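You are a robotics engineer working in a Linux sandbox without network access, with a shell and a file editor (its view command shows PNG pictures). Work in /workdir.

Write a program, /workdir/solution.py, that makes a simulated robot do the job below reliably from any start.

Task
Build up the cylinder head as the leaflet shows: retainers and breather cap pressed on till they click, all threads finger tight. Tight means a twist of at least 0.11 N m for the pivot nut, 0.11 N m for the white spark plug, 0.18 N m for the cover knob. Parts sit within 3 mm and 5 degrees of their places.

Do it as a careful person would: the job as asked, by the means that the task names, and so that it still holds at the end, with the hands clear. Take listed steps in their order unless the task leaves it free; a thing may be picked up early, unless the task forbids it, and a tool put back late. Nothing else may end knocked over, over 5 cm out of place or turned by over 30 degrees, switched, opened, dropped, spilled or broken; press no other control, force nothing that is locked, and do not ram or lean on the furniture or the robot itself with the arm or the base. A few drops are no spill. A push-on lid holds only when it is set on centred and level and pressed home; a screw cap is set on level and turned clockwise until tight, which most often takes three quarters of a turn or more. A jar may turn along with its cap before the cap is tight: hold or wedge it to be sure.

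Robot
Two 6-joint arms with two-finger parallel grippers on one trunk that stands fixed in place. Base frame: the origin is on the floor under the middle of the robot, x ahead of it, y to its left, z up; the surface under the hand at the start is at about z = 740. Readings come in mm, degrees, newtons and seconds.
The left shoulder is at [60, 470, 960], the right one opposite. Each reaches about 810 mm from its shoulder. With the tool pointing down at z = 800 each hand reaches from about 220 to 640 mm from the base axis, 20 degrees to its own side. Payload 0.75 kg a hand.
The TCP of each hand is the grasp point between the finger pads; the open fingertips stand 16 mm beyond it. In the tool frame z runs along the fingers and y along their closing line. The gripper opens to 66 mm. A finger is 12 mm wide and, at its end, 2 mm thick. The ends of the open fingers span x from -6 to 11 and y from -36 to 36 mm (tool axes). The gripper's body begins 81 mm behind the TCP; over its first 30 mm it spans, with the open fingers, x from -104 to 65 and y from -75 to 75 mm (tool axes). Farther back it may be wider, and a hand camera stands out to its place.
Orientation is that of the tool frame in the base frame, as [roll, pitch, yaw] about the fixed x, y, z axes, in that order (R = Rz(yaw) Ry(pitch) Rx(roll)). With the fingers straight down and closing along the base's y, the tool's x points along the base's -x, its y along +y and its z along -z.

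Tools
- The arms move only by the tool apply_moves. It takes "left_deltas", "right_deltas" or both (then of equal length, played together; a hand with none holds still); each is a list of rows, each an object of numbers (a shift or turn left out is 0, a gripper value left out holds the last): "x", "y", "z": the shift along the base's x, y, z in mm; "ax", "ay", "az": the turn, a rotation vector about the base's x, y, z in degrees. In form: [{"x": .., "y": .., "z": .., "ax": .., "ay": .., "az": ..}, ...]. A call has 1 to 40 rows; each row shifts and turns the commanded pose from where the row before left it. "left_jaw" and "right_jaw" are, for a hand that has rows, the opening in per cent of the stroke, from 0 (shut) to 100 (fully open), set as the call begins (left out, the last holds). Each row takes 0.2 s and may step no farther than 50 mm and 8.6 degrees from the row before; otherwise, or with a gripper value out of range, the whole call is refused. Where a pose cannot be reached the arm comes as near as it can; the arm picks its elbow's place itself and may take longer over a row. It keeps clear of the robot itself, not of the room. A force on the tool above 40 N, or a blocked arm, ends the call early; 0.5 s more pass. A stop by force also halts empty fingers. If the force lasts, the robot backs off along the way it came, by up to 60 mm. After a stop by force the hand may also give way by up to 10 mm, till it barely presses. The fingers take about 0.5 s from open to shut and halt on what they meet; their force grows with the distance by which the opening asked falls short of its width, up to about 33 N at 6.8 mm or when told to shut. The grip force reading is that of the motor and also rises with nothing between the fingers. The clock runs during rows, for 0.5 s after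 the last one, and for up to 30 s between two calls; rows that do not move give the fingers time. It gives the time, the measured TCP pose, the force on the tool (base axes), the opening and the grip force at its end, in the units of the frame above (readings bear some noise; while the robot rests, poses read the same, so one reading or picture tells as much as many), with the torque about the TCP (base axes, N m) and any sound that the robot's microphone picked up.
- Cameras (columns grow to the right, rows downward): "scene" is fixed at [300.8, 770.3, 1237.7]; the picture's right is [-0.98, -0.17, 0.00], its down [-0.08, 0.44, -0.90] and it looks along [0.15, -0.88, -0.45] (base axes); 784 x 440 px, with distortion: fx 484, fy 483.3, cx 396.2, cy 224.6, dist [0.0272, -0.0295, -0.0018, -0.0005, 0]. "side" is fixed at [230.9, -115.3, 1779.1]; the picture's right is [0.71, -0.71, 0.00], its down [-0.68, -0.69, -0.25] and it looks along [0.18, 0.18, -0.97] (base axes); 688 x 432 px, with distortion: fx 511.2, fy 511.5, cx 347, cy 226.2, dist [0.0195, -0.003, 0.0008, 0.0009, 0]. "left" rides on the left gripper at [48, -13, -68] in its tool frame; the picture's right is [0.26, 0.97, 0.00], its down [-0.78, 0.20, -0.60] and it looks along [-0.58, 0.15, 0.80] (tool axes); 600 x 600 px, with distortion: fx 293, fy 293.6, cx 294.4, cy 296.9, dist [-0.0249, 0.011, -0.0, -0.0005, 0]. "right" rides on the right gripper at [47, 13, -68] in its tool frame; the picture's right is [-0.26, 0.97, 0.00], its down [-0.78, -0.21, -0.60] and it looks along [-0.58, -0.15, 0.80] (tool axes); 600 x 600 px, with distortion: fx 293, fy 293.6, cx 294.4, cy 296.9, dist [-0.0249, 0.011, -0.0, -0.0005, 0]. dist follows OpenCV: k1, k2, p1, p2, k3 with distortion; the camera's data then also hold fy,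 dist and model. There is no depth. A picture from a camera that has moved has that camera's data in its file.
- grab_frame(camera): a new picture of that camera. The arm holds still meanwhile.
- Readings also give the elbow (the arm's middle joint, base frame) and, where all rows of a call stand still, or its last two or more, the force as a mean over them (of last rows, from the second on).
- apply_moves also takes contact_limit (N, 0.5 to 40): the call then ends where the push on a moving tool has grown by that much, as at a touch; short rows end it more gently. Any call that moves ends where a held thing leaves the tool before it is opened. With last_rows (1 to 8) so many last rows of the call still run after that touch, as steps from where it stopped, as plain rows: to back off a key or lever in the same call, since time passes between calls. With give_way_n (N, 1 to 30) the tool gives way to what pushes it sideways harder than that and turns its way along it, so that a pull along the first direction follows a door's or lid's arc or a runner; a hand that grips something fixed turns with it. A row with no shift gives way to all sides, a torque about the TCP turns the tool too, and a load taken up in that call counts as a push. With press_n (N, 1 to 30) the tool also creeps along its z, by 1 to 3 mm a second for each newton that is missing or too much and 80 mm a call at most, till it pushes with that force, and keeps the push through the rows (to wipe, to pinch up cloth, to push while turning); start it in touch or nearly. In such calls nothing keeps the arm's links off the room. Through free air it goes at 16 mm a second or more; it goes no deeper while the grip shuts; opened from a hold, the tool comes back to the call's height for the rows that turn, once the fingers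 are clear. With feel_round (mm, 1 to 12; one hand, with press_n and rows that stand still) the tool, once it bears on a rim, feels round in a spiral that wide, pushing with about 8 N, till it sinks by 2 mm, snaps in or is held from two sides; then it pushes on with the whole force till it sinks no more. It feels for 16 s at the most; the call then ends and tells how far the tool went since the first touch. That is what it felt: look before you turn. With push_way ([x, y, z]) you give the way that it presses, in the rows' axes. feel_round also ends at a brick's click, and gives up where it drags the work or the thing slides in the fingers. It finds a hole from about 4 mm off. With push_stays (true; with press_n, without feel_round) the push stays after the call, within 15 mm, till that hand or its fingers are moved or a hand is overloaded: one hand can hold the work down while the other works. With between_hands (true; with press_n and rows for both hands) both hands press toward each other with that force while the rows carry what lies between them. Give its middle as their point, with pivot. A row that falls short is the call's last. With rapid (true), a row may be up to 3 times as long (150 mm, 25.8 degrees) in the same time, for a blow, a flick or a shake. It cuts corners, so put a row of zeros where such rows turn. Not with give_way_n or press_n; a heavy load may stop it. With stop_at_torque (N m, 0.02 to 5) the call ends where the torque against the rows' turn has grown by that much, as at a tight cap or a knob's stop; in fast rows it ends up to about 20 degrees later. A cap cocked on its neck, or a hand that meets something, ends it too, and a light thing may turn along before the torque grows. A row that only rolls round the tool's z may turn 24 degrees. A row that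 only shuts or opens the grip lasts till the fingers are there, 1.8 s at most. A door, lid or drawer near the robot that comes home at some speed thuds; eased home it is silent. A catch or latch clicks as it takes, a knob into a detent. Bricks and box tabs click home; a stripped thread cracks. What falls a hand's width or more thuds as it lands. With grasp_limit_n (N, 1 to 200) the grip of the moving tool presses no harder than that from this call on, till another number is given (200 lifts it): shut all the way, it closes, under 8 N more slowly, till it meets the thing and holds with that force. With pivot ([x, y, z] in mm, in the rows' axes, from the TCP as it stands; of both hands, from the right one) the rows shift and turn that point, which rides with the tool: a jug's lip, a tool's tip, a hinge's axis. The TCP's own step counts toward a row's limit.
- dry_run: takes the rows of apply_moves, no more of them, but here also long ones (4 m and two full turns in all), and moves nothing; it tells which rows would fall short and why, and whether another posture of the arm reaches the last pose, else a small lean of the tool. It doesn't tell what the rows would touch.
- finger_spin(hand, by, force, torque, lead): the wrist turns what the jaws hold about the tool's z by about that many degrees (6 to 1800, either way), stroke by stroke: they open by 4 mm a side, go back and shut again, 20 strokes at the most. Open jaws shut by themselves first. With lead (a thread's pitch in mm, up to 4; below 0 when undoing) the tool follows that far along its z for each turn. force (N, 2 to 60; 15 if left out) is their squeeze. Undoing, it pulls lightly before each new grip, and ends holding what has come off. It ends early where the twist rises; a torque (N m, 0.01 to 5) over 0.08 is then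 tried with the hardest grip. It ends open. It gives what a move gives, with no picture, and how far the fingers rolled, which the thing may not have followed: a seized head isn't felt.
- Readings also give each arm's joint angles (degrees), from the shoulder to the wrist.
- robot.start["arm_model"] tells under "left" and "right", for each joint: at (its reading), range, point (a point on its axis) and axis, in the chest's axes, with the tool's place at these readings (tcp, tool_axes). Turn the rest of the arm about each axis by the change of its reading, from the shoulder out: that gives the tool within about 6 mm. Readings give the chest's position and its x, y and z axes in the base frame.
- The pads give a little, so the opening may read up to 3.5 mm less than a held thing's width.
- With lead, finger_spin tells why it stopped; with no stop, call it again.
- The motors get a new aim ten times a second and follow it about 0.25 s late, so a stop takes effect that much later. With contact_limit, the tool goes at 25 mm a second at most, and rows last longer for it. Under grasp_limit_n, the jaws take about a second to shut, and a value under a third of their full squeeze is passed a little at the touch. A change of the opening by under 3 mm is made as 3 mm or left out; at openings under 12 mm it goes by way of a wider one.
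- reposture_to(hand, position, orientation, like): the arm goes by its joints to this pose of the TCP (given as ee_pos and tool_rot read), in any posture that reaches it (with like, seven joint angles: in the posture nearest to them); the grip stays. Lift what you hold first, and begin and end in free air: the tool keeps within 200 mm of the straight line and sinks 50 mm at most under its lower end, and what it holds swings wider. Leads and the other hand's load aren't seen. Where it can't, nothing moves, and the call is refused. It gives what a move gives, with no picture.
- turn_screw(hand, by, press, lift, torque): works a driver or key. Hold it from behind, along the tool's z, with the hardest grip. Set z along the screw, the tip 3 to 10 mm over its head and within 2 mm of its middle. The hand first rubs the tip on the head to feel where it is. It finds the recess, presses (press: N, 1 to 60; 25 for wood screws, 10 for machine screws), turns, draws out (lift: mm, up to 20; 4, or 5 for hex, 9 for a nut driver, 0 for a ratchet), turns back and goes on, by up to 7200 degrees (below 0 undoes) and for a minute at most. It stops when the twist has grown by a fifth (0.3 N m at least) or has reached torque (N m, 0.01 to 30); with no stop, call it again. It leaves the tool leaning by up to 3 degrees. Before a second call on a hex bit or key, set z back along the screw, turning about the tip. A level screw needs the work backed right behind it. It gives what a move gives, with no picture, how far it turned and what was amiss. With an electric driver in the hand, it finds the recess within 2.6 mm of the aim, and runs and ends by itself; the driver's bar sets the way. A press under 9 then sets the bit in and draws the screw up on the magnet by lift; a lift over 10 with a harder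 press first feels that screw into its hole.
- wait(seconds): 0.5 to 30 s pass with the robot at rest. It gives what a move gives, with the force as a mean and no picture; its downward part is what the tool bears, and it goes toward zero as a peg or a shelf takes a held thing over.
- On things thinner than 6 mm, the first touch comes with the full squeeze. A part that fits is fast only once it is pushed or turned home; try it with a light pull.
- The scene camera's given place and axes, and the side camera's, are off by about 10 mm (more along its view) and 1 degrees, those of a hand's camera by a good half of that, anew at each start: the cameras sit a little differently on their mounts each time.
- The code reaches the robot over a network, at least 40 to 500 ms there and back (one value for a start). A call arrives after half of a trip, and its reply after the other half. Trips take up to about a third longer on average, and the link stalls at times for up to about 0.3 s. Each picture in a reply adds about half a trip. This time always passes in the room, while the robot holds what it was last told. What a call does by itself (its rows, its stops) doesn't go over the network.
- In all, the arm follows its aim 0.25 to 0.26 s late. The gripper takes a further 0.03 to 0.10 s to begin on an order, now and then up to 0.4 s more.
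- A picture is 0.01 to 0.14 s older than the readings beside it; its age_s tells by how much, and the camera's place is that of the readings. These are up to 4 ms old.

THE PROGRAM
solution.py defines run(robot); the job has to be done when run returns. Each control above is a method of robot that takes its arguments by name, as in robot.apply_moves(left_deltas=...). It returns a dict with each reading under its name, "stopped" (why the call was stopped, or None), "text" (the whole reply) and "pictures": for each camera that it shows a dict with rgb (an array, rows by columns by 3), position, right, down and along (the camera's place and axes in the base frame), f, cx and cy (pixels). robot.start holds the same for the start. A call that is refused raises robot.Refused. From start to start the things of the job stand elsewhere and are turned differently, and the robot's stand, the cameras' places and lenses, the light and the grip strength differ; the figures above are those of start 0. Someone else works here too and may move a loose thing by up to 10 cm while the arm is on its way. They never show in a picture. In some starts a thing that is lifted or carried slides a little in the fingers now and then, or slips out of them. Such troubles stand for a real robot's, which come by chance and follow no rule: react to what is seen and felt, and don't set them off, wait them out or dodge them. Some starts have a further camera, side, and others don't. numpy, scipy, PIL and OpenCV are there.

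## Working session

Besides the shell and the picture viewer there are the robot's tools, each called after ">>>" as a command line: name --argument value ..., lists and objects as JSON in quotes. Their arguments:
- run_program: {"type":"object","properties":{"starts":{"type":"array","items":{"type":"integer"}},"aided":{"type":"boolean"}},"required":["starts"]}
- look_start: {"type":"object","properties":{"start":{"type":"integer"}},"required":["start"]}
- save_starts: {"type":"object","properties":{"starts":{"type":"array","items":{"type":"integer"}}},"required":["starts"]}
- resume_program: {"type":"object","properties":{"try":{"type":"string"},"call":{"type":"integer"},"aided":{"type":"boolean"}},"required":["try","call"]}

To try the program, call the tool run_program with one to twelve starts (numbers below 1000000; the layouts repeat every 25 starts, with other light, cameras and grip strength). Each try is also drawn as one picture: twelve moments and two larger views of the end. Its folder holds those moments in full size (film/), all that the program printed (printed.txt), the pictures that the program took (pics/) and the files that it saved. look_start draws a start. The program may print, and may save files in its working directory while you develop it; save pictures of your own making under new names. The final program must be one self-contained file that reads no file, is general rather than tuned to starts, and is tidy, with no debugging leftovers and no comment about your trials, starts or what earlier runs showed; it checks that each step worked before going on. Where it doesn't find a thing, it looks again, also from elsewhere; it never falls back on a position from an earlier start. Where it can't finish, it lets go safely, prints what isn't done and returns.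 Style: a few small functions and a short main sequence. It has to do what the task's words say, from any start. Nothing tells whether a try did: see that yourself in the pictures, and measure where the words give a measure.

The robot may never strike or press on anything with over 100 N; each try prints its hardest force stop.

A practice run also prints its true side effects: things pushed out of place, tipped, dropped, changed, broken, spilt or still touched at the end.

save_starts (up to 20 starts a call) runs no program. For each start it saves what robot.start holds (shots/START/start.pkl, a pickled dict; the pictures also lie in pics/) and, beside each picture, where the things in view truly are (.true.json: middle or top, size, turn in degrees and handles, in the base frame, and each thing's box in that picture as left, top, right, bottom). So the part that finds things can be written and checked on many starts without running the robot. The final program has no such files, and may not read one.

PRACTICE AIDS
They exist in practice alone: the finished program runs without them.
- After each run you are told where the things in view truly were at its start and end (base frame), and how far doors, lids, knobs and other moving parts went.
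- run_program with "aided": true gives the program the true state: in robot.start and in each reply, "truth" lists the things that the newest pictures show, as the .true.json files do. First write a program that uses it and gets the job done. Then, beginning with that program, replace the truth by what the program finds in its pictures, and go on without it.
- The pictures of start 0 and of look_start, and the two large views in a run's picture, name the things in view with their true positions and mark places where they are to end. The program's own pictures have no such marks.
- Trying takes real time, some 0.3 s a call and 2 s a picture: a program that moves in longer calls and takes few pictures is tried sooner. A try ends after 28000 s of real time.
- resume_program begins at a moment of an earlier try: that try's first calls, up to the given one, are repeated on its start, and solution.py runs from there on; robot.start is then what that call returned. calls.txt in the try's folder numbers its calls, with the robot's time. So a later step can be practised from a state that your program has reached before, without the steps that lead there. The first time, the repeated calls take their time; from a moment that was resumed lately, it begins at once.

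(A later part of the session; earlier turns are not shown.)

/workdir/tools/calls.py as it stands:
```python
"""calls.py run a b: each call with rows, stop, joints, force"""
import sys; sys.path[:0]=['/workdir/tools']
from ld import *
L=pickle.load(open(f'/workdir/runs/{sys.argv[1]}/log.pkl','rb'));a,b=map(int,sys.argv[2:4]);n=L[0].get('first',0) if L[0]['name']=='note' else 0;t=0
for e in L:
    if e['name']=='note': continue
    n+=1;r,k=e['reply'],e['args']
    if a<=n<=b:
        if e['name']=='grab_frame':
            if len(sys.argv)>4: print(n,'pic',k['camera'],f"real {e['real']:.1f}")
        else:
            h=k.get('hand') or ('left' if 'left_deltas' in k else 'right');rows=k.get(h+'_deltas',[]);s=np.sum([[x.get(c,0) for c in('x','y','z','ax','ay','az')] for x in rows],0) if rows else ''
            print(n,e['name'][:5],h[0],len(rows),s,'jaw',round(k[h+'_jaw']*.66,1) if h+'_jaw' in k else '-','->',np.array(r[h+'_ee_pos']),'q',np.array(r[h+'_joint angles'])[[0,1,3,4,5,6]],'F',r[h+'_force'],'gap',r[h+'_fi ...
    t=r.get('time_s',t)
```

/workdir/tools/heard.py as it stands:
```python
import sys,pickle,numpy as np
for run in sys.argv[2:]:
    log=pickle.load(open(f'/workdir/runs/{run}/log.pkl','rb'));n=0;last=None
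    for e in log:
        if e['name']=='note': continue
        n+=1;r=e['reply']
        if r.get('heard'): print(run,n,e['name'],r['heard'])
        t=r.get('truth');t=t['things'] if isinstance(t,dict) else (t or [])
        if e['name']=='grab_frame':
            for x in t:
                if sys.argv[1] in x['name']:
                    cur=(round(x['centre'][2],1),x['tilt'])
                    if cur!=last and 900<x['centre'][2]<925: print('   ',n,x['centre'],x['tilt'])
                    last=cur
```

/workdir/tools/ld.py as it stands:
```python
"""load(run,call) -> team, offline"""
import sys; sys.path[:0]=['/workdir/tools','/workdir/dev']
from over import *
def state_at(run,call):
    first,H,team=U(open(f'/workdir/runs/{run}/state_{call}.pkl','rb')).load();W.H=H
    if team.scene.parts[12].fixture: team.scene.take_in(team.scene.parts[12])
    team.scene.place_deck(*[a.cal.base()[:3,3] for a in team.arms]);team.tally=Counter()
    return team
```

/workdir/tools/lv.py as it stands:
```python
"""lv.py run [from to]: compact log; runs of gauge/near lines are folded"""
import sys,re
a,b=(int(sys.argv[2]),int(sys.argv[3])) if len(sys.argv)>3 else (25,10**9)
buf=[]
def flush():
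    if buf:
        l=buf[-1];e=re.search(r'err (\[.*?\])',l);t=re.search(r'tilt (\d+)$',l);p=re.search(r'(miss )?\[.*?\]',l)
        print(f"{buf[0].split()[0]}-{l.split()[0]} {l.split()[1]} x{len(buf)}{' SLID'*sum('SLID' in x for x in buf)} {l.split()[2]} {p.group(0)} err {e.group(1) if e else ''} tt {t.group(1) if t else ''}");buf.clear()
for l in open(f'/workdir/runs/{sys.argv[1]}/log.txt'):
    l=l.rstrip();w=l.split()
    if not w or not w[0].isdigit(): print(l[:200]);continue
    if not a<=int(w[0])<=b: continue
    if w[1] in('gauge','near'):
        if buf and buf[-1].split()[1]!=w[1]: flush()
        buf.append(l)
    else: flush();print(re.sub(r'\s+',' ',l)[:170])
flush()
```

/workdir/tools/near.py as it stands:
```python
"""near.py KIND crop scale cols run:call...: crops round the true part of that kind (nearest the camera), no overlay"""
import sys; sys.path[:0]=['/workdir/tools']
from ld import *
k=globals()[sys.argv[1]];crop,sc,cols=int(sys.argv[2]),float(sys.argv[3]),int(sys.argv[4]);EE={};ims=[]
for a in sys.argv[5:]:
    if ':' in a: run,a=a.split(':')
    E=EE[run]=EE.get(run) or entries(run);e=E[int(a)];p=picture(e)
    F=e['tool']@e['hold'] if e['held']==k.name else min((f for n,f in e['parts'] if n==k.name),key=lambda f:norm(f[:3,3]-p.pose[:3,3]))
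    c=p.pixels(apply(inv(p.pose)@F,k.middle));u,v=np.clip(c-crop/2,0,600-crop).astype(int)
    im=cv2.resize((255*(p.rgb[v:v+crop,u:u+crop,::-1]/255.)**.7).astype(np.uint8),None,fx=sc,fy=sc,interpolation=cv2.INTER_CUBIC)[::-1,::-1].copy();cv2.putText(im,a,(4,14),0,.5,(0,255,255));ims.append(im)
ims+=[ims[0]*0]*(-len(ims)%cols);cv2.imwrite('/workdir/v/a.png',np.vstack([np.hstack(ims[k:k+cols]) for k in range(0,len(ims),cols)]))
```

View /workdir/v/a.png

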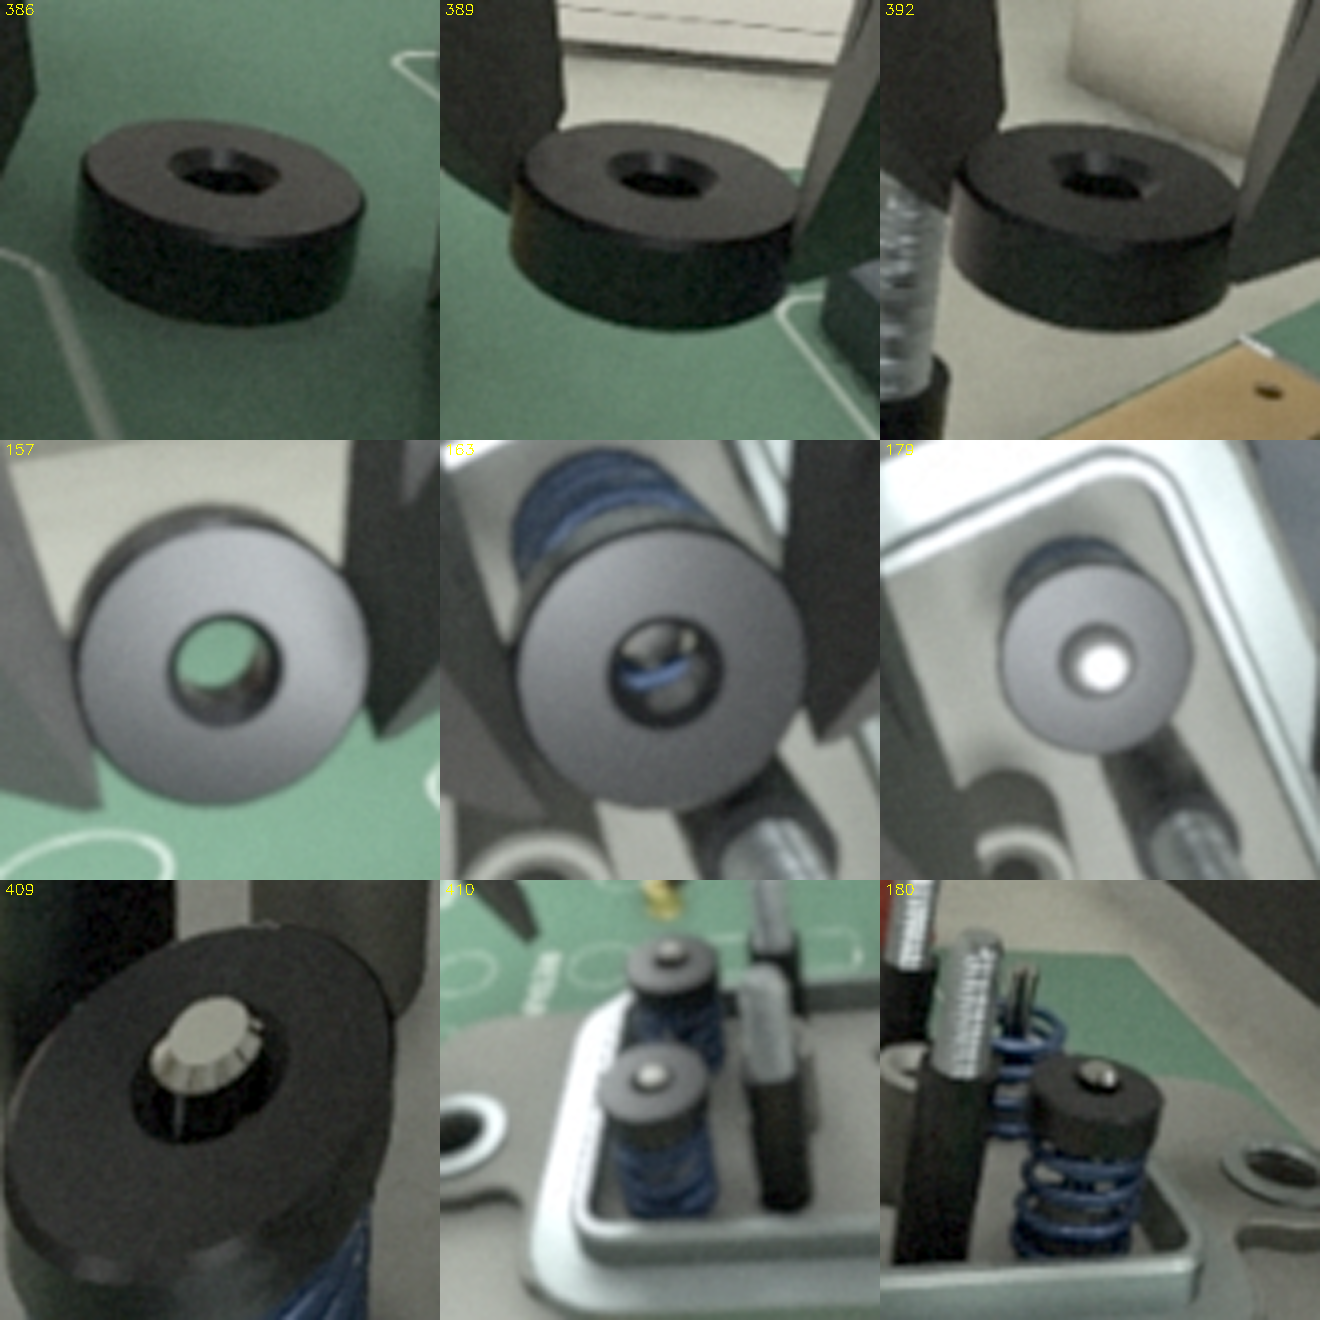

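```bash
cd /workdir; python3 tools/heard.py xxx 029_start171 | cut -c1-150; python3 tools/calls.py 029_start171 176 187 | cut -c1-200; grep -h "tilt 1[78][0-9]$" runs/02[6-9]_*/log.txt | grep inspect | cut -c1-170
```

```text
029_start171 421 apply_moves snap
029_start171 1148 apply_moves snap
177 apply r 3 [0 0 0 0 0 0] jaw 25.8 -> [394.7 -88.1 878.4] q [ 66.3  34.7  89.  -57.5  65.4 -66.8] F [-0.9, -1.7, -0.2] gap 25.9 dt 2.7/7.5  
178 apply r 4 [ 0.7  2.9 57.8  1.4 -0.2  0.3] jaw - -> [394.5 -88.8 920.6] q [ 66.3  30.5  87.3 -55.3  68.7 -72.7] F [-0.2, -1.3, -5.5] gap 25.9 dt 1.4/2.2  
181 apply l 26 [-130.7  430.4   65.3   37.4    7.9  103.6] jaw - -> [ 313.4  423.8 1010.7] q [ 10.2 -25.2 124.7   0.2  70.3  -0.2] F [5.0, -2.0, 1.8] gap 65.9 dt 8.0/9.6  
182 apply r 18 [  3.7   7.1   5.4  35.7  51.1 -26.1] jaw 12.5 -> [397.2 -78.1 937.5] q [ 45.   34.9  62.6  11.1  83.4 -90.6] F [-10.8, -9.1, -1.0] gap 13.0 dt 5.0/5.1  
184 apply r 3 [ -2.   -2.2 -42.1  -1.1   0.2  -0.1] jaw - -> [397.4 -79.6 898.9] q [ 45.   36.4  67.3  11.   77.3 -91.7] F [2.5, 2.6, 3.4] gap 13.0 dt 2.2/2.1  
186 apply r 2 [-0.2 -1.1 -6.9 -0.6  0.3 -0.4] jaw - -> [397.5 -80.4 895.2] q [ 45.   36.5  67.9  10.7  76.7 -91.7] F [4.4, 4.5, 7.8] gap 13.0 dt 1.2/2.3  
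187 apply r 3 [ -0.3  -7.9 -14.2  -2.3   0.2   0.7] jaw - -> [397.4 -80.5 894.8] q [ 45.4  36.5  67.9   9.8  76.6 -91.7] F [0.2, 1.8, 16.3] gap 13.0 dt 1.2/4.5  
364  inspect 0.91 True [42.1 19.8 37.2] tilt 0.4 yaw 105 |true [41.3 19.3 85. ] err [ 0.7  0.8 -0.8] yaw 60 tilt 180
397  inspect 0.92 True [ 41.8 -20.   36.9] tilt 0.1 yaw -105 |true [ 42. -20.  85.] err [-0.2  0.  -1.1] yaw -151 tilt 180
879  inspect 0.73 True [ 18.1 -20.2 131.8] tilt 0.6 yaw 1 |true [ 19.6 -20.3 136. ] err [0.5 0.1 2.5] yaw -180 tilt 172
269  inspect 0.83 False [ -4.2 -20.2 102.6] tilt 1.5 yaw -164 |true [ -3.7 -19.9 107. ] err [-0.4 -0.   6.1] yaw -72 tilt 180
398  inspect 0.71 False [ -3.6 -19.9 101.8] tilt 2.4 yaw -178 |true [ -3.7 -18.9 107. ] err [ 0.2 -0.6  5.2] yaw -95 tilt 180
881  inspect 0.95 True [ -3.4 -19.4  97.3] tilt 1.7 yaw -0 |true [ -4.7 -19.8 107. ] err [1.  0.3 0.8] yaw -6 tilt 180
1118  inspect 0.90 False [ -4.3 -19.2 106.2] tilt 4.9 yaw -14 |true [ -3.9 -20.2 109. ] err [-0.3  0.8  0.5] yaw -40 tilt 180
146  inspect 0.97 True [ -3.8 -20.2  97. ] tilt 0.3 yaw 0 |true [ -4.3 -20.2 107. ] err [0.4 0.  0.5] yaw -94 tilt 180
395  inspect 0.87 True [42.1 21.  37.2] tilt 1.3 yaw -74 |true [41.6 20.  85. ] err [ 0.5 -0.1 -0.8] yaw 144 tilt 180
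180  inspect 0.91 True [ -4.1  19.8 118.6] tilt 1.2 yaw 165 |true [ -4.  19. 122.] err [-0.1  0.8 -0. ] yaw 21 tilt 180
```

```bash
cd /workdir; python3 tools/lv.py 029_start163 1049 1420 | cut -c1-170
```

```text
1049 tight [ 17.5 0.1 109. ] tilt 0.4 yaw -15 0.85 True |true [ 18. 0. 148.] err [-0.6 0.4 -1. ] yaw 21 tilt 0
1049 == cap#14 placed=False t=1888 real=4501 cpu=332
1049 plan cap left cost 55 lean 135 w 17.5 gap 29.5 final False tilt 45
1051 !! SETBACK cap the breather cap does not lie as was thought F [0.0, -0.2, 2.4] T [0.06, -0.18, 0.01] gap 66.1
1053 == cap#14 placed=False t=1901 real=4516 cpu=336
1059 weak look left 0.5
1059 search
1059 cap None 0.20
1078 survey
1078 cap [ 15.5 -207.6 9. ] tilt 89.5 yaw 127 0.49
1078 == cap#14 placed=False t=1959 real=4598 cpu=354
1078 plan cap right cost 45 lean -72 w 17.5 gap 29.5 final True tilt 17
1080 confirm [ 15.3 -207.6 8.4] tilt 88.5 yaw 127 0.65 |true [ 22. -216. 10.] err [ 0.5 -1.2 -1.2] yaw -53 tilt 90
1082-1084 near x2 0.92 miss [-1.3  0.3 -0.3] err [ 0.5 -1.1 -1.2] tt 90
1087-1087 gauge x1 0.95/1 [  15.5 -208.6   47.8] err [ 0.6 -1.2 -0.8] tt 90
1087 == cap#14 placed=False t=1983 real=4628 cpu=358
1087 !! SETBACK cap the breather cap can't be put there as it is held F [-0.7, -1.7, -5.2] T [-0.04, -0.14, -0.11] gap 16.4
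1089 == cap#14 placed=False t=1985 real=4631 cpu=358
1091-1091 gauge x1 0.85/1 [  18.9 -209.9   51.6] err [ 0.1 -1.5  0.2] tt 89
1092 watch left [ 30.9 166.5 93.4]
1095-1107 gauge x5 0.85/2 [ 46.7   0.5 177.8] err [ 0.2 -0.6  0.7] tt 2
1107 lower 4.0 0 19.13
1107 caught [ 49.4 0.4 193.5] roll -82.8 F [-9.2, -15.7, 9.5] T [-0.21, 0.24, 0.18] gap 16.4 [ 46.7 0.5 177.8]
1110-1122 gauge x5 0.88/2 [ 46.   -0.3 177.9] err [ 0.5 -0.2  0.9] tt 1
1122 lower 4.0 0 19.26
1125-1125 gauge x1 0.83/2 [ 45.8  -0.4 177.7] err [-0.5 -0.5  0.7] tt 2
1125 lower 18.26 2.5 19.1
1128-1128 gauge x1 0.88/2 [ 44.7  -1.9 175.9] err [-0.1 -0.5  0.9] tt 5
1128 lower 18.1 5.0 17.22
1128 caught [ 48.1 -2.9 191.8] roll -82.7 F [2.3, -0.3, 13.8] T [0.1, 0.11, 0.09] gap 16.4 [ 44.7 -1.9 175.9]
1131-1152 gauge x8 0.88/2 [ 46.9   0.3 176.5] err [-0.  -0.7  1.5] tt 4
1152 lower 4.0 0 17.97
1152 caught [ 50.3 0.3 192.2] roll -87.3 F [-8.1, -14.6, 12.5] T [0.06, 0.35, 0.2] gap 16.4 [ 46.9 0.3 176.5]
1155-1173 gauge x7 0.86/2 [ 47.3   0.1 176.8] err [0.2 0.  0.8] tt 3
1173 lower 4.0 0 18.29
1176-1176 gauge x1 0.88/2 [ 46.9  -0.  176.4] err [ 0.  -0.2  1.4] tt 4
1176 lower 17.29 2.5 17.81
1179-1179 gauge x1 0.88/2 [ 45.8  -0.6 175.2] err [ 0.6 -0.2  1.1] tt 7
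1179 lower 16.81 5.0 16.41
1182-1182 gauge x1 0.84/2 [ 44.9  -1.  173.2] err [ 0.2 -0.2  1.1] tt 11
1182 lower 15.41 7.5 14.22
1182 caught [ 49.9 -2.8 188.6] roll -87.7 F [1.4, -2.6, 21.1] T [-0.04, 0.18, 0.21] gap 16.4 [ 44.9 -1. 173.2]
1185-1206 gauge x8 0.85/2 [ 46.7  -0.2 176.8] err [ 0.6 -0.2  0.8] tt 3
1206 lower 4.0 0 18.32
1206 caught [ 49.7 -0.3 192.8] roll -85.2 F [-7.9, -13.8, 12.5] T [0.05, 0.36, 0.09] gap 16.4 [ 46.7 -0.2 176.8]
1209-1224 gauge x6 0.87/2 [ 44.    0.9 176.7] err [-0.1  0.   0.7] tt 4
1224 lower 4.0 0 18.16
1227-1227 gauge x1 0.87/2 [ 43.8   0.7 176.3] err [-0.1 -0.2  1.3] tt 4
1227 lower 17.16 2.5 17.79
1230-1230 gauge x1 0.87/2 [ 43.4   0.5 175.8] err [-0.1 -0.7  0.8] tt 6
1230 lower 16.79 5.0 17.18
1233-1233 gauge x1 0.86/2 [ 42.8   0.5 175.2] err [-0.  -0.2  1.1] tt 9
1233 lower 16.18 7.5 16.33
1233 caught [ 47.7 -0.7 190.4] roll -90.3 F [-2.3, -9.4, 20.9] T [-0.29, 0.08, 0.07] gap 16.4 [ 42.8 0.5 175.2]
1236-1257 gauge x8 0.87/2 [ 43.9   0.1 177.7] err [ 0.4 -0.8  0.7] tt 2
1257 lower 4.0 0 19.04
1257 caught [ 46.6 0.1 193.4] roll -85.9 F [-3.7, -3.4, 13.1] T [-0.15, 0.4, 0.23] gap 16.4 [ 43.9 0.1 177.7]
1260-1260 gauge x1 0.86/2 [ 43.8  -0.2 177.9] err [0.3 0.  0.9] tt 2
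1260 !! SETBACK cap the breather cap does not go in F [-0.7, -1.5, -0.3] T [0.06, -0.04, 0.03] gap 16.4
1261 == cap#14 placed=False t=2115 real=5171 cpu=377
1265-1265 gauge x1 0.85/2 [ 43.6  -0.6 178.3] err [ 0.2 -0.4  1.3] tt 2
1266 !! SETBACK cap the breather cap can't be put there as it is held F [-1.7, -3.5, -3.9] T [0.1, 0.05, -0.03] gap 16.4
1267 == cap#14 placed=False t=2127 real=5199 cpu=379
1270-1270 gauge x1 0.96/1 [ 43.3   0.1 181.1] err [-0.1 -0.9  1.1] tt 2
1270 !! SETBACK cap the breather cap can't be put there as it is held F [2.3, 6.6, -5.1] T [0.04, -0.09, 0.05] gap 16.4
1271 == cap#14 placed=False t=2132 real=5208 cpu=381
1274-1281 gauge x4 0.98/1 [-169.8 -159.1    6.4] err [ 1.  -1.7  1.7] tt 73
1281 lower -1 0 -0.03
1284 aside [-171.7 -159. 8.8] tilt 90.0 yaw -35 0.65 |true [-161. -163. 9.] err [-0.3 -1.9 -0.2] yaw -50 tilt 73
1284 == cap#14 placed=False t=2152 real=5245 cpu=384
1284 plan cap right cost 49 lean -72 w 17.5 gap 29.5 final True tilt 18
1286 confirm [-168.5 -160.5 8.4] tilt 88.4 yaw 152 0.60 |true [-158. -165. 10.] err [ 0.1 -1.1 -1.3] yaw -28 tilt 90
1288-1292 near x3 0.87 miss [-0.7 -0.3  0.8] err [-0.3 -0.6 -1.3] tt 90
1295-1295 gauge x1 0.81/1 [-166.  -158.5   47.9] err [ 0.5 -1.2  0.5] tt 90
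1295 == cap#14 placed=False t=2171 real=5279 cpu=392
1295 !! SETBACK cap the breather cap can't be put there as it is held F [-0.6, -1.3, -4.9] T [0.08, -0.08, -0.17] gap 16.4
1297 == cap#14 placed=False t=2174 real=5283 cpu=392
1299-1299 gauge x1 0.83/1 [-165.9 -159.2   48.6] err [ 0.6 -1.   1.1] tt 90
1299 !! SETBACK cap the breather cap can't be put there as it is held F [-2.8, -1.7, -1.0] T [-0.01, 0.06, -0.04] gap 16.4
1301 == cap#14 placed=False t=2178 real=5291 cpu=393
1303-1309 gauge x4 0.83/1 [  26.1 -294.2    8.9] err [ 1.1 -2.8 -1.2] tt 92
1309 lower -1 0 -0.05
1311 aside [ 26.1 -294.2 8.8] tilt 90.0 yaw -47 0.60 |true [ 19. -281. 10.] err [ 1.1 -2.8 -1.2] yaw 124 tilt 92
1311 == cap#14 placed=False t=2196 real=5324 cpu=396
1311 plan cap right cost 52 lean -63 w 17.5 gap 29.5 final True tilt 27
1313 confirm [ 26.4 -293.9 8.5] tilt 88.2 yaw -60 0.62 |true [ 20. -282. 9.] err [ 0.4 -1.5 -0.2] yaw 120 tilt 90
1315-1317 near x2 0.90 miss [0.2 0.5 0.2] err [ 0.3 -1.5 -0.1] tt 90
1320-1320 gauge x1 0.89/1 [  25.2 -294.4   47. ] err [ 0.4 -1.9 -0.5] tt 90
1320 == cap#14 placed=False t=2211 real=5349 cpu=402
1321 watch left [ 30.9 166.5 93.4]
1324-1333 gauge x4 0.92/2 [ 46.2  -0.3 173.6] err [ 0.2 -0.4  0.6] tt 2
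1333 lower 4.0 0 15.04
1336-1336 gauge x1 0.94/2 [ 45.6  -0.9 173. ] err [-0.1 -1.2 -0. ] tt 4
1336 lower 14.04 2.5 14.39
1339-1339 gauge x1 0.96/2 [ 44.6  -1.3 171.9] err [ 0.4 -0.9 -0.1] tt 7
1339 lower 13.39 5.0 13.17
1342-1342 gauge x1 0.96/2 [ 43.5  -1.3 170.6] err [-0.1 -0.6  0.5] tt 11
1342 lower 12.17 7.5 11.65
1342 caught [ 46.2 -2.9 185.8] roll -93.5 F [-2.2, -8.1, 13.6] T [-0.02, 0.0, 0.1] gap 16.4 [ 43.5 -1.3 170.6]
1345-1360 gauge x6 0.95/2 [ 46.6  -0.1 174. ] err [ 0.6 -1.1  0. ] tt 2
1360 lower 4.0 0 15.55
1360 caught [ 47.5 -0.1 189.6] roll -92.8 F [-9.8, -15.4, 6.9] T [0.05, 0.14, 0.11] gap 16.4 [ 46.6 -0.1 174. ]
1363-1375 gauge x5 0.94/2 [ 46.2  -0.2 174. ] err [ 0.3 -0.2  0. ] tt 2
1375 lower 4.0 0 15.51
1378-1378 gauge x1 0.93/2 [ 46.    0.  173.7] err [0.3 0.7 0.7] tt 4
1378 lower 14.51 2.5 15.09
1381-1381 gauge x1 0.95/2 [ 44.9  -1.9 171.8] err [ 0.7 -0.6  0.7] tt 7
1381 lower 14.09 5.0 12.97
1381 caught [ 46.8 -2.8 187.2] roll -92.6 F [0.3, -3.4, 11.6] T [0.02, -0.02, 0.05] gap 16.4 [ 44.9 -1.9 171.8]
1384-1402 gauge x7 0.91/2 [ 46.8   0.6 174.8] err [ 0.6 -1.1  0.8] tt 1
1402 lower 4.0 0 16.2
1405-1405 gauge x1 0.91/2 [ 46.5   0.5 174.5] err [ 0.4 -0.2  0.5] tt 1
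1405 lower 15.2 2.5 15.9
1408-1408 gauge x1 0.92/2 [ 45.5   0.2 173.9] err [-0.  -0.8  0.9] tt 3
1408 lower 14.9 5.0 15.32
1411-1411 gauge x1 0.94/2 [ 44.5  -1.6 171.7] err [ 0.5 -0.3  0.6] tt 7
1411 lower 14.32 7.5 12.85
1411 caught [ 46.6 -2.4 187. ] roll -94.4 F [2.2, -0.1, 16.3] T [-0.21, 0.08, 0.0] gap 16.4 [ 44.5 -1.6 171.7]
1414-1420 gauge x3 0.92/2 [ 47.8  -0.5 173.7] err [-0.1 -0.4  0.7] tt 2
```

```bash
cd /workdir; python3 tools/calls.py 029_start163 1092 1129 | cut -c1-200; grep -n "^LIMITS\|^UPPER\|^HAND" src/*.py; ls runs/029_start163/film; ls runs/029_start163/pics | grep "^110[0-9]"
```

```text
1092 apply r 20 [  7.9 217.9 142.9 -38.9 -77.6  48.1] jaw - -> [493.5  46.4 950.5] q [ 64.7  54.9  48.2 -75.2  62.3 -82.5] F [-5.2, -14.9, 0.6] gap 16.4 dt 6.1/7.1  
1093 apply l 24 [ 214.  -290.6  -13.   -38.4  -18.1  -91.2] jaw 66.0 -> [524.5 139.  988.3] q [ 21.5  38.8  55.9  44.3  80.8 -88.9] F [-12.4, 5.1, -1.2] gap 66.1 dt 6.1/8.1  
1096 apply r 3 [ -0.3  -1.4 -20.   -0.9   0.6  -0.1] jaw - -> [494.4  46.6 940.4] q [ 64.7  56.2  47.8 -75.8  62.5 -81.1] F [-3.5, -6.5, 4.4] gap 16.4 dt 2.9/3.4  
1099 apply r 3 [-0.2 -0.4 -3.2 -0.6  0.3 -0. ] jaw - -> [494.4  46.8 940.2] q [ 64.7  56.2  47.7 -75.9  62.5 -82. ] F [-5.2, -10.3, 6.4] gap 16.4 dt 2.0/5.0  
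1102 apply r 3 [-0.3 -0.  10.8  0.2 -0.1 -0. ] jaw - -> [494.   46.5 939.9] q [ 64.7  56.3  47.4 -75.2  62.7 -82.8] F [-3.7, -9.3, 0.5] gap 16.4 dt 2.1/4.8  
1105 apply r 3 [  0.3   0.  -20.2  -0.3   0.6  -0.4] jaw - -> [495.   47.3 940.2] q [ 64.7  56.9  46.7 -75.9  63.  -82.7] F [-9.2, -15.7, 9.5] gap 16.4 dt 2.0/5.0  
1108 apply r 3 [ 1.6  1.2 32.1  1.  -1.9  0.1] jaw - -> [496.2  50.1 942.7] q [ 64.7  57.6  44.6 -75.   63.2 -83.5] F [-2.3, -2.7, -1.2] gap 16.4 dt 2.0/3.8  
1111 apply r 2 [ -1.8  -2.6 -11.3  -0.7   0.4   0.3] jaw - -> [495.2  48.7 940.6] q [ 64.7  56.7  47.  -76.2  62.3 -82.5] F [7.9, 16.0, 1.3] gap 16.4 dt 1.8/2.8  
1114 apply r 3 [ -0.   -0.5 -14.2  -0.5   1.   -0.7] jaw - -> [494.6  47.1 940.7] q [ 64.8  56.7  47.  -76.2  62.9 -81.6] F [-4.4, -8.8, 7.0] gap 16.4 dt 2.1/5.0  
1117 apply r 3 [ 0.1 -0.   9.   0.  -0.3  0. ] jaw - -> [494.2  46.6 940.4] q [ 64.8  56.7  47.1 -76.1  63.  -82.3] F [1.7, 3.8, 2.8] gap 16.4 dt 2.0/5.2  
1120 apply r 3 [ -0.3   0.2 -20.6  -0.4   0.5  -0.2] jaw - -> [494.4  46.6 940.5] q [ 64.9  57.1  46.8 -77.   63.5 -81.7] F [-8.4, -13.7, 13.0] gap 16.4 dt 2.0/4.9  
1123 apply r 3 [-3.2 -2.3 -2.5 -0.2  1.7 -0.5] jaw - -> [494.4  46.5 940.2] q [ 64.8  56.9  46.6 -75.7  63.4 -82.3] F [2.5, 4.6, 11.1] gap 16.4 dt 2.1/5.4  
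1126 apply r 3 [ -3.7  -1.2 -12.8   0.9   3.3  -0.6] jaw - -> [493.9  44.4 938.7] q [ 64.5  56.1  46.7 -72.5  63.1 -82.6] F [2.3, -0.3, 13.8] gap 16.4 dt 2.1/5.5  
1129 apply r 4 [ 7.3  1.6 45.6  2.5 -3.6  0.1] jaw - -> [493.6  43.7 938.8] q [ 64.5  56.1  46.5 -71.8  63.4 -82.6] F [4.9, 12.6, -0.6] gap 16.4 dt 2.2/5.6  
src/kin.py:5:UPPER, FORE, HAND, BEND = 305.86, 300.0, 199.7, 11.236
src/kin.py:6:LIMITS = np.array([(-170, 170), (-100, 66), (16, 170), (-165, 165), (10, 121), (-170, 170)])
00_0s.png
01_88s.png
02_149s.png
03_246s.png
04_390s.png
05_607s.png
06_937s.png
07_1156s.png
08_1442s.png
09_1783s.png
10_2194s.png
11_2605s.png
1103_left.json
1103_left.png
```

View /workdir/runs/029_start163/pics/1103_left.png

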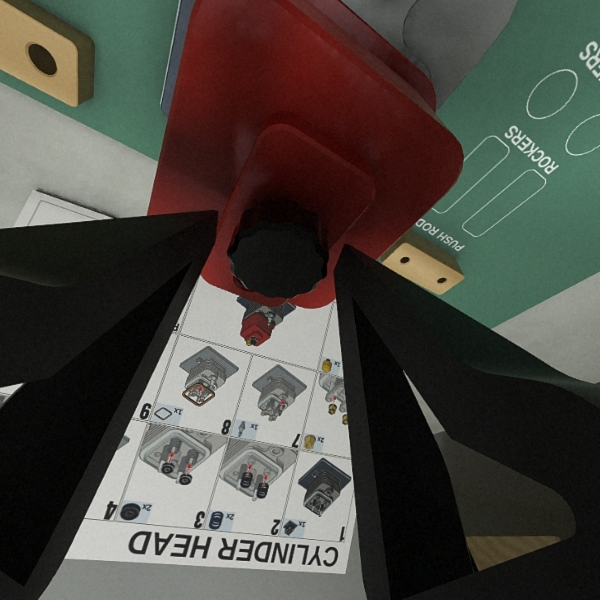

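```bash
cd /workdir; cat src/plan.py
```

```text
from arm import *

# ---------------------------------------------------------------- choosing grips

HOVER, STEEPEST = 50, 56
AWKWARD = 50    # cost of a grasp from which it is worth moving the board
RISKY = 150     # cost of a pose that leaves no margin
ASTRAY = 43     # how far from its place the board may be left
# The tool's pose in the part's frame as the fingers come, and when they have squared the part up.
Grasp = namedtuple("Grasp", "tool hold width gap fee")
Ends = namedtuple("Ends", "poses fees lift lean final turning", defaults=[False])     # where a part may be let go
Plan = namedtuple("Plan", "cost arm start grasp ends", defaults=(np.inf, None, None, None, None))


def leaning(frame, lean, spot=PAD):
    """The tool pointing down a frame's z, with a spot of it at the origin; a positive lean lowers the camera."""
    return frame @ pose(rotation=turn(-lean * Y) @ DOWN) @ pose(-spot)


def spun(frame, count=24):
    """A pose turned step by step clockwise round its z."""
    return np.array([frame @ pose(rotation=turn(-360 * k / count * Z)) for k in range(count)])


def span(kind, tools, margin):
    """How wide the fingers must be, at each of these poses in the part's frame, to keep a margin from it."""
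    skin = kind.shape.skin[:, :3]
    x, y, z = apply_each(inv(tools), np.vstack([skin[::1 + len(skin) // 700], kind.hull])).transpose(2, 0, 1)
    back = (15 - z).clip(0)
    swept = (z < 15 + margin) & (x > -1.3 - 0.36 * back - margin) & (x < 8.4 + 0.19 * back + margin) & (np.abs(y) < 45)
    return 2 * (np.where(swept, np.abs(y) - 0.1 * back, 0).max(1) + margin)


@cache
def grasps(kind, askew=False):
    """The ways to take a part in which both fingers bite, and touch it only where they should; as one Grasp of arrays."""
    leans = np.array([leaning(np.eye(4), lean, PAD + back * Z) for back in (0, 2.2, 4.5) for lean in range(-180, 180, 9)])
    slants = (0, 10, -10, 20, -20, 32, -32, 46, -46, 60, -60)
    skews = list(itertools.product(slants[:5], [0], slants) if kind.turns < 3 else itertools.product(slants, [0], [0]))
    found = []
    for grip in kind.grips:
        holds = grip.frame @ leans
        snug = np.flatnonzero(span(kind, holds, 0) < grip.width + 4)
        pads = np.array([[(x, side * (grip.width / 2 - 3), z) for x in (0, 3.5, 7) for z in (13.8, 11)] for side in (1, -1)])
        for skew in skews if askew else skews[:1]:
            tools = grip.frame @ pose(rotation=turn(skew)) @ leans[snug]
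            bite = np.max([depth_outside(kind.shape.solids, apply_each(tools, pad)).min(1) for pad in pads], 0)
            gaps = span(kind, tools, 1.5).clip(grip.width + 3)
            fees = grip.fee + 50 * np.tanh(norm(skew) / 45) ** 2 + abs(skew[0]) / 3 + np.take((0, 3, 9), snug // 40) + 12 * (bite + 1).clip(0)
            for k, more in itertools.product(np.flatnonzero((bite < 0.3) & (gaps < STROKE - 4)), (9, 4)):
                found.append((tools[k], holds[snug[k]], grip.width, min(gaps[k] + more, STROKE), fees[k]))
    return Grasp(*map(np.array, zip(*found)))


def strain(arm, tools, lift=HOVER, lean=STEEPEST):
    """How awkward each pose is for the arm, which should be able to rise from it and should lean no farther than that."""
    costs, tilt = np.full(len(tools), np.inf), angle(tools[:, :3, 2], -Z)
    k = np.flatnonzero((tilt < lean + 9.5) & (arm.spare(tools) > -14))
    if len(k):
        q, high = arm.joints(np.vstack([tools[k], lifted(tools[k], lift)])).reshape(2, -1, 6)
        costs[k] = RISKY * ~(allowed(q, 5) & allowed(high, 3) & (tilt[k] < lean + 0.5))
        costs[k] += (np.maximum(50 - np.minimum(q, high + 6)[:, 2], 0) / 12) ** 2 + (q[:, 3] / 70) ** 2 + (26 / q[:, 4]) ** 4 + (q[:, 5] / 130) ** 4
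        overhead = angle(tools[k, :3, :3] @ (PAD - arm.mount[:3, 3]), -Z)
        costs[k] += 25 * (tools[k, 2, :3] @ arm.mount[:3, 2] > 0.15)    # the camera would see no fixtures
        costs[k] += (tilt[k] / 22) ** 2 + 3 * np.exp(-(overhead / 15) ** 2) + np.abs(q - arm.q).sum(1) / 150 + 6 * np.sin(q @ arm.whim) ** 2
        costs[k[~allowed(q, 1) | (np.abs(q - high).max(1) > 50)]] = np.inf
    return costs


def cramp(relief, tools, gaps):
    """How near the hand comes to things on its way down to each of these poses."""
    points, ways = apply_each(tools, finger_points(gaps)), unit(Z - tools[:, 2, 1:2] * tools[:, :3, 1])[:, None]
    body = np.minimum(relief.room(apply_each(tools, BODY)), relief.room(apply_each(tools, HOUSING.corners) + HOVER * ways))
    touch = relief.room(points)
    finger = np.min([relief.room(points + height * ways) for height in (6, 15, 40)], 0)
    cost = 40 / body.clip(1) ** 1.4 + 8 / finger.clip(0.5) + 20 * (0.4 - touch).clip(0) + RISKY * (touch < -1.5)
    return np.where((body >= 3) & (touch >= -3) & (finger >= 0) & (points[..., 2] > floor_height(points)).all(1), cost, np.inf)


def cheapest(arm, relief, tools, gap, fees=0, lift=HOVER, lean=STEEPEST, limit=np.inf):
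    """The cost and the number of the best of these poses of the tool, if that is under the limit."""
    costs, best = fees + strain(arm, tools, lift, lean), (limit, None)
    for batch in np.array_split(np.argsort(costs), range(20, len(costs), 200)):
        batch = batch[costs[batch] + 1.5 < best[0]]
        if not len(batch):
            break
        best = min(best, *zip(costs[batch] + cramp(relief, tools[batch], gap), batch), key=lambda found: found[0])
    return best if best[1] is not None else (np.inf, None)


def giving(arm, relief, ends, hold, width, limit=np.inf):
    """The cost and the number of the best end; a part that gets a first turn there should go on through the next three.

    Some reach is to be left over, since a part seldom sits in the fingers quite as planned.
    """
    tools = ends.poses @ hold
    fees = ends.fees + 20 * ends.final * np.exp(-arm.spare(lifted(tools, ends.lift)).clip(0) / 14)
    if ends.turning:
        fees = fees + np.minimum(sum(np.roll(strain(arm, tools, 0), -k) for k in (1, 2, 3)) / 6, RISKY)
    return cheapest(arm, relief, tools, width + 5, fees, ends.lift, ends.lean, limit)


def takings(arm, relief, part, grasp):
    """The cost, the part's pose and the grasp's number for each way in which the arm can take it, the cheap ones first."""
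    starts, count = part.kind.alike(part.pose), len(grasp.fee)
    tools = (starts[:, None] @ grasp.tool).reshape(-1, 4, 4)
    costs, ready = strain(arm, tools) + np.tile(grasp.fee, len(starts)), []
    order = np.argsort(costs)[:np.isfinite(costs).sum()]
    for n in range(0, len(order), 400):
        batch, bound = order[n:n + 400], costs[order[n + 400]] + 1.5 if n + 400 < len(order) else np.inf
        ready = sorted([*ready, *zip(costs[batch] + cramp(relief, tools[batch], grasp.gap[batch % count]), batch)])
        yield from ((cost, starts[k // count], k % count) for cost, k in ready if cost < bound)
        ready = [(cost, k) for cost, k in ready if bound <= cost < np.inf]


def goal_ends(part):
    """The poses from which a part settles into its place."""
    kind = part.kind
    poses = spun(part.seat(), 24 if kind.turns > 2 else kind.turns)
    if kind is GASKET:      # no finger fits between it and the lip, so its far side is set down and the near one let fall
        poses = poses @ pose(Z - 1.5 * X) @ about(-44 * X, -11 * Y)
    return Ends(poses, np.zeros(1), kind.clear + 15 - kind.loose, kind.lean, True, kind is NUT)


def free_spots(arms, relief, kind):
    """A few bare spots of the board: those that suit both arms, and those that suit each."""
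    spots = np.mgrid[-160:101:10, -335:336:10, 0:1].reshape(3, -1).T * 1.0
    taken = relief.tops[1].reshape(relief.SIZE) > 0.5
    room = cv2.distanceTransform(np.uint8(~taken), cv2.DIST_L2, 5)[tuple(relief.cells(spots).T)] * relief.CELL
    free = (room > kind.breadth / 2 + 20) & (np.abs(spots[:, :2] - BOARD_MIDDLE) < np.divide(BOARD_SIZE, 2) - 15 - kind.size / 6).all(1)
    spots, crowding = spots[free, :2], np.maximum(kind.size / 2 + 35 - room[free], 0)
    reach = [np.abs(norm(spots - arm.cal.base()[:2, 3], axis=1) - 430) + 2 * crowding for arm in arms]
    chosen = []
    for cost, count in zip([np.max(reach, 0), *reach], (4, 6, 8)):
        for spot in spots[np.argsort(cost)]:
            if len(chosen) < count and all(norm(spot - other) > 50 for other in chosen):
                chosen.append(spot)
    return chosen


def aside_ends(arms, scene, part):
    """The poses in which a part may be set aside, each with the cost of bringing it from there to its place."""
    kind, relief, goal = part.kind, scene.relief(part), goal_ends(part)
    rests = [rest for rest in kind.rests if angle(rest[:, 2], Z) < 130 and (rest is kind.rests[0] or angle(part.pose[:3, 2], Z) > 55)]
    stands = [(spot, turn(yaw * Z), rest) for spot in free_spots(arms, scene.relief(), kind) for yaw in range(0, 360, 30) for rest in rests]
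    hulls = [apply(resting(kind, spot[None], (yaw @ rest)[None])[0][0], kind.hull) for spot, yaw, rest in stands]
    stands = [stand for stand, hull in zip(stands, hulls) if hull[:, 2].min() < 1 and relief.room(hull + 9 * Z) >= 4.5]
    if not stands:
        raise Setback("there is no free spot on the board")
    spots, yaws, rests = map(np.array, zip(*stands))

    def poses(tilt):
        frames = resting(kind, spots, yaws @ turn(tilt) @ rests)[0]
        return (frames[:, None] @ kind.alike(np.eye(4))).reshape(-1, 4, 4)

    settled, onward, plain = poses(0 * X), 100 + angle(rests[:, :, 2], Z), grasps(kind)
    for arm, (_, hold, width, gap, fee) in itertools.product(arms, list(zip(*plain))[::2]):
        cost = fee + giving(arm, relief, goal, hold, width)[0]
        if cost < RISKY:
            tools = settled @ hold
            low = apply_each(tools, np.vstack([finger_points(gap)[:8], HOUSING.corners - 5 * Z]))[..., 2].min(1) < 0.3
            costs = cost + np.where(low, np.inf, strain(arm, tools)).reshape(len(spots), -1)
            if len(k := np.flatnonzero(costs.min(1) < onward)):
                best = tools.reshape(len(spots), -1, 4, 4)[k, costs[k].argmin(1)]
                onward[k] = np.minimum(onward[k], costs[k].min(1) + cramp(relief, best, gap) - 3)
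    tilts = np.unique([share * kind.topple * axis for share in (-1, -0.5, 0, 0.5, 1) for axis in (X, 1.5 * Y * (kind is ROCKER))], axis=0)
    unsteady = np.where((rests == kind.rests[0]).all((1, 2)), 1 / 4, 5)
    fees = [np.repeat(onward + unsteady * norm(tilt), len(settled) // len(spots)) for tilt in tilts]
    return Ends(np.vstack([poses(tilt) for tilt in tilts]), np.concatenate(fees) + 14 + 15 * part.detours, 45, STEEPEST, False)


def plain_ends(arm, scene):
    """The poses of the held part with the hand upright over a bare spot, as low as it can go."""
    kind = arm.held.kind
    height = np.vstack([finger_points(arm.gap), apply(arm.hold, kind.hull)])[:, 2].max() + 1.5
    tools = [spun(pose((*spot, height))) @ pose(rotation=DOWN) for spot in free_spots([arm], scene.relief(arm.held), kind)]
    return Ends(np.reshape(tools, (-1, 4, 4)) @ arm.hold, 0, 45, STEEPEST, False)


def transfer(arms, scene, part, ends, grasp, best=Plan()):
    """The best plan for taking the part to one of the ends."""
    before, after = scene.relief(), scene.relief(part)
    for arm in arms:
        tried = set()
        for cost, start, k in takings(arm, before, part, grasp):
            if cost + ends.fees.min() + 1.5 >= best.cost or len(tried) > 150:
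                break
            if grasp.hold[k].tobytes() not in tried:
                tried.add(grasp.hold[k].tobytes())
                cost += giving(arm, after, ends, grasp.hold[k], grasp.width[k], best.cost - cost)[0]
                best = Plan(cost, arm, start, Grasp(*[column[k] for column in grasp]), ends) if cost < best.cost else best
    return best


def choose(arms, scene, part):
    """Straight to its place if that goes well, or else by way of a spot on the board."""
    plan = transfer(arms, scene, part, goal_ends(part), grasps(part.kind))
    if plan.cost > 32:
        plan = transfer(arms, scene, part, goal_ends(part), grasps(part.kind, True), plan)
        with suppress(Setback):
            plan = transfer(arms, scene, part, aside_ends(arms, scene, part), grasps(part.kind, True), plan)
    if plan.arm is None:
        scene.refute(part)
        raise Setback("no hand can take the " + part.kind.name)
    return plan


def approach(arms, relief, tools, gap, fees=0):
    """The better arm for these poses of the tool, and its best one."""
    cost, k, arm = min(((*cheapest(arm, relief, tools, gap, fees, lift=40), arm) for arm in arms), key=lambda found: found[0])
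    return (arm, tools[k]) if cost < np.inf else (None, None)


def stations(arm, point, distances, leans, aside):
    """Poses of the tool that have a point in view, that far aside of the picture's middle; and where the camera then is from there."""
    spots = [apply(arm.mount, distance * unit((0, -aside, 1))) * (1, 0, 1) for distance in distances]
    tools = np.vstack([leaning(spun(pose(point)), lean, spot) for spot in spots for lean in leans])
    return tools, apply_each(tools, arm.mount[None, :3, 3])[:, 0] - point


def screened(solids, point, eyes):
    return np.any([behind(solid, point, eyes) for solid in solids], 0)


def vantage(arms, scene, point, distance, side=None):
    """An arm and a pose from which its camera has a good view of a point, past the fingers, and from that side if one is given."""
    tools, sights = stations(arms[0], point, [distance], (0, 12, 24, 36), 0.36)
    fees = 20 * screened(scene.obstacles(), point + 12 * Z, point + sights) + (0 if side is None else (angle(sights, side) / 12) ** 2)
    return approach(arms, scene.relief(), tools, STROKE, fees)


def outlook(arm, rest):
    """A pose from which the idle arm sees the other's load come down to its rest: from another side, and well clear of it."""
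    worker, part = arm.mate, arm.mate.held
    entry = lifted(rest, part.kind.ledge - part.kind.loose)
    point, hand = apply(entry, part.kind.middle), worker.bodies()
    tools, sights = stations(arm, point, (185, 230, 285), (12, 27, 42), 0.2)
    swept = [faces(np.vstack([body + (rest - worker.load)[:3, 3], body + 35 * Z])) for body in hand]
    clear = depth_outside(swept, apply_each(tools, np.vstack([BODY, finger_points(STROKE)]))).min(1) > 25
    clear &= angle(sights * (1, 1, 0), (arm.cal.base()[:3, 3] - point) * (1, 1, 0)) < 80
    screens = [faces(body + (entry - worker.load)[:3, 3]) for body in hand] + arm.scene.obstacles(part)
    probes = apply(entry, part.kind.hull[::len(part.kind.hull) // 15])
    fees = 30 * np.mean([screened(screens, probe, point + sights) for probe in probes], 0) + norm(sights, axis=1) / 15
    eye, level = (worker.tool @ worker.mount - worker.load)[:3, 3] - part.kind.middle, (1, 1, not part.kind.slender)
    fees += (14 + 12 * part.kind.slender) * (unit(sights * level) @ unit(eye * level)) ** 2 + 10 * unit(sights)[:, 2] ** 2
    _, k = cheapest(arm, arm.scene.relief(part), tools, STROKE, np.where(clear, fees, np.inf), lift=20, lean=70, limit=RISKY)
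    return None if k is None else tools[k]


def stroke(arms, scene, part):
    """An arm, and poses of its tool in the part's frame that turn it clockwise as far as goes well."""
    (_, height, width), relief, options = part.kind.thread, scene.relief(part), [(np.inf, None, None)]
    for arm, lean in itertools.product(arms, range(0, 37, 6)):
        tools = leaning(spun(pose(height * Z)), lean)
        placed = pose(part.goal[:3, 3], part.pose[:3, :3]) @ tools
        costs, q = strain(arm, placed, 40) + cramp(relief, placed, 1.16 * width + 7) + lean / 6, arm.joints(placed)
        for first, count in itertools.product(range(24), (4, 8, 12, 16)):
            span = (first + np.arange(count + 1)) % 24
            if np.abs(np.diff(q[span], axis=0)).max() < 40:
                options.append((costs[span].mean() + 40 / count, arm, tools[span]))
    cost, arm, tools = min(options, key=lambda option: option[0])
    if arm is None:
        raise Setback("no hand can turn the " + part.kind.name)
    return arm, tools


def hardship(arms, scene, part, shift=np.zeros(3)):
    """The cost of taking a part when its turn comes, were the board shifted by that much."""
    arms, scene, n = [copy.copy(arm) for arm in arms], copy.copy(scene), scene.parts.index(part)
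    scene.parts = [copy.copy(other) for other in scene.parts]
    for earlier in scene.parts[:n]:
        earlier.pose = earlier.goal
    scene.follow(pose(shift))
    for arm in arms:
        arm.cal = copy.copy(arm.cal)
        arm.cal.follow(pose(shift))
    relief, cost = scene.relief(), 4 * AWKWARD
    for askew, arm in itertools.product((False, True), arms):
        if cost > AWKWARD / 2:
            cost = min(cost, next(takings(arm, relief, scene.parts[n], grasps(part.kind, askew)), [cost])[0])
    return cost


def handle(arm, scene, shift):
    """The cost and pose of the hand's best hold on the head for shifting it, the width there, and the tight part it holds, if any."""
    rockers, nuts = ([part for part in scene.parts if part.kind is kind] for kind in (ROCKER, NUT))
    spots = [(nut.goal[:3, 3] + (0.5 + 6 * rocker.placed) * Z, 8, None) for rocker, nut in zip(rockers, nuts) if not nut.placed]
    tight = [part for part in scene.parts if part.kind.thread and part.done]
    spots = spots or [((part.goal @ part.kind.grips[0].frame)[:3, 3], part.kind.grips[0].width, part) for part in tight[-1:]]
    skews, relief, options = np.arange(-30, 31, 10), scene.relief(), [(np.inf, None, None, None)]
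    for spot, width, part in spots:
        tools = np.array([leaning(pose(spot, turn((bearing(shift) + side + skew) * Z)), lean)
                          for skew in skews for side in (90, -90) for lean in range(-45, 46, 9)])
        fees = np.repeat((skews / 10) ** 2, len(tools) // len(skews)) + strain(arm, pose(shift + 15 * unit(shift)) @ tools, 40)
        cost, k = cheapest(arm, relief, tools, width + 14, fees, lift=40, limit=RISKY)
        options += [(cost, tools[k], width, part)] if k is not None else []
    return min(options, key=lambda option: option[0])


def best_draw(arms, scene, parts):
    """An arm and a shift of the board by which these parts, the first above all, get easier to take, or the board nearer its place.

    An arm is strong enough only toward its shoulder and away from it. The arm is None if no shift helps.
    """
    options = [(None, np.zeros(3))]
    for arm, swing in itertools.product(arms, (0, 12, -10)):
        way = turn(swing * Z) @ unit((arm.cal.base()[:3, 3] - 18 * X) * (1, 1, 0))
        for shift in np.outer((28, 40, 60, 85, 110, 145, -25, -45, -70, -110), way):
            board, stray = plate(BOARD_SIZE, 0, 0, BOARD_MIDDLE) + shift, shift - scene.home[:3, 3]
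            if stray[0] < 5 and stray[1] > min(-32, stray[0] / 2 - 10) and norm(stray) < 160 and depth_outside([faces(scene.deck)], board).min() > -25:
                options.append((arm, shift))
    best = np.inf, None, None
    for arm, shift in options:
        stray = norm(shift - scene.home[:3, 3])
        cost = stray / (8 if parts else 2) + 50 * (stray > ASTRAY) + (5 + handle(arm, scene, shift)[0] / 4 if arm else 0)
        for part in parts:
            if cost < best[0]:
                cost += hardship(arms, scene, part, shift) * (1 if part is parts[0] else 0.6)
        if cost < best[0]:
            best = cost, arm, shift
    return best[1:]
```

```bash
cd /workdir; python3 tools/near.py CAP 500 1.2 2 029_start163:1106 1107 1127 1128; python3 - <<'E'
import cv2,numpy as np
a=cv2.imread('/workdir/v/a.png');b=cv2.imread('/workdir/runs/029_start163/film/11_2605s.png');print(b.shape)
b=cv2.resize(b,(a.shape[1],int(b.shape[0]*a.shape[1]/b.shape[1])));cv2.imwrite('/workdir/v/b.png',b)
E
```

```text
(400, 640, 3)
```

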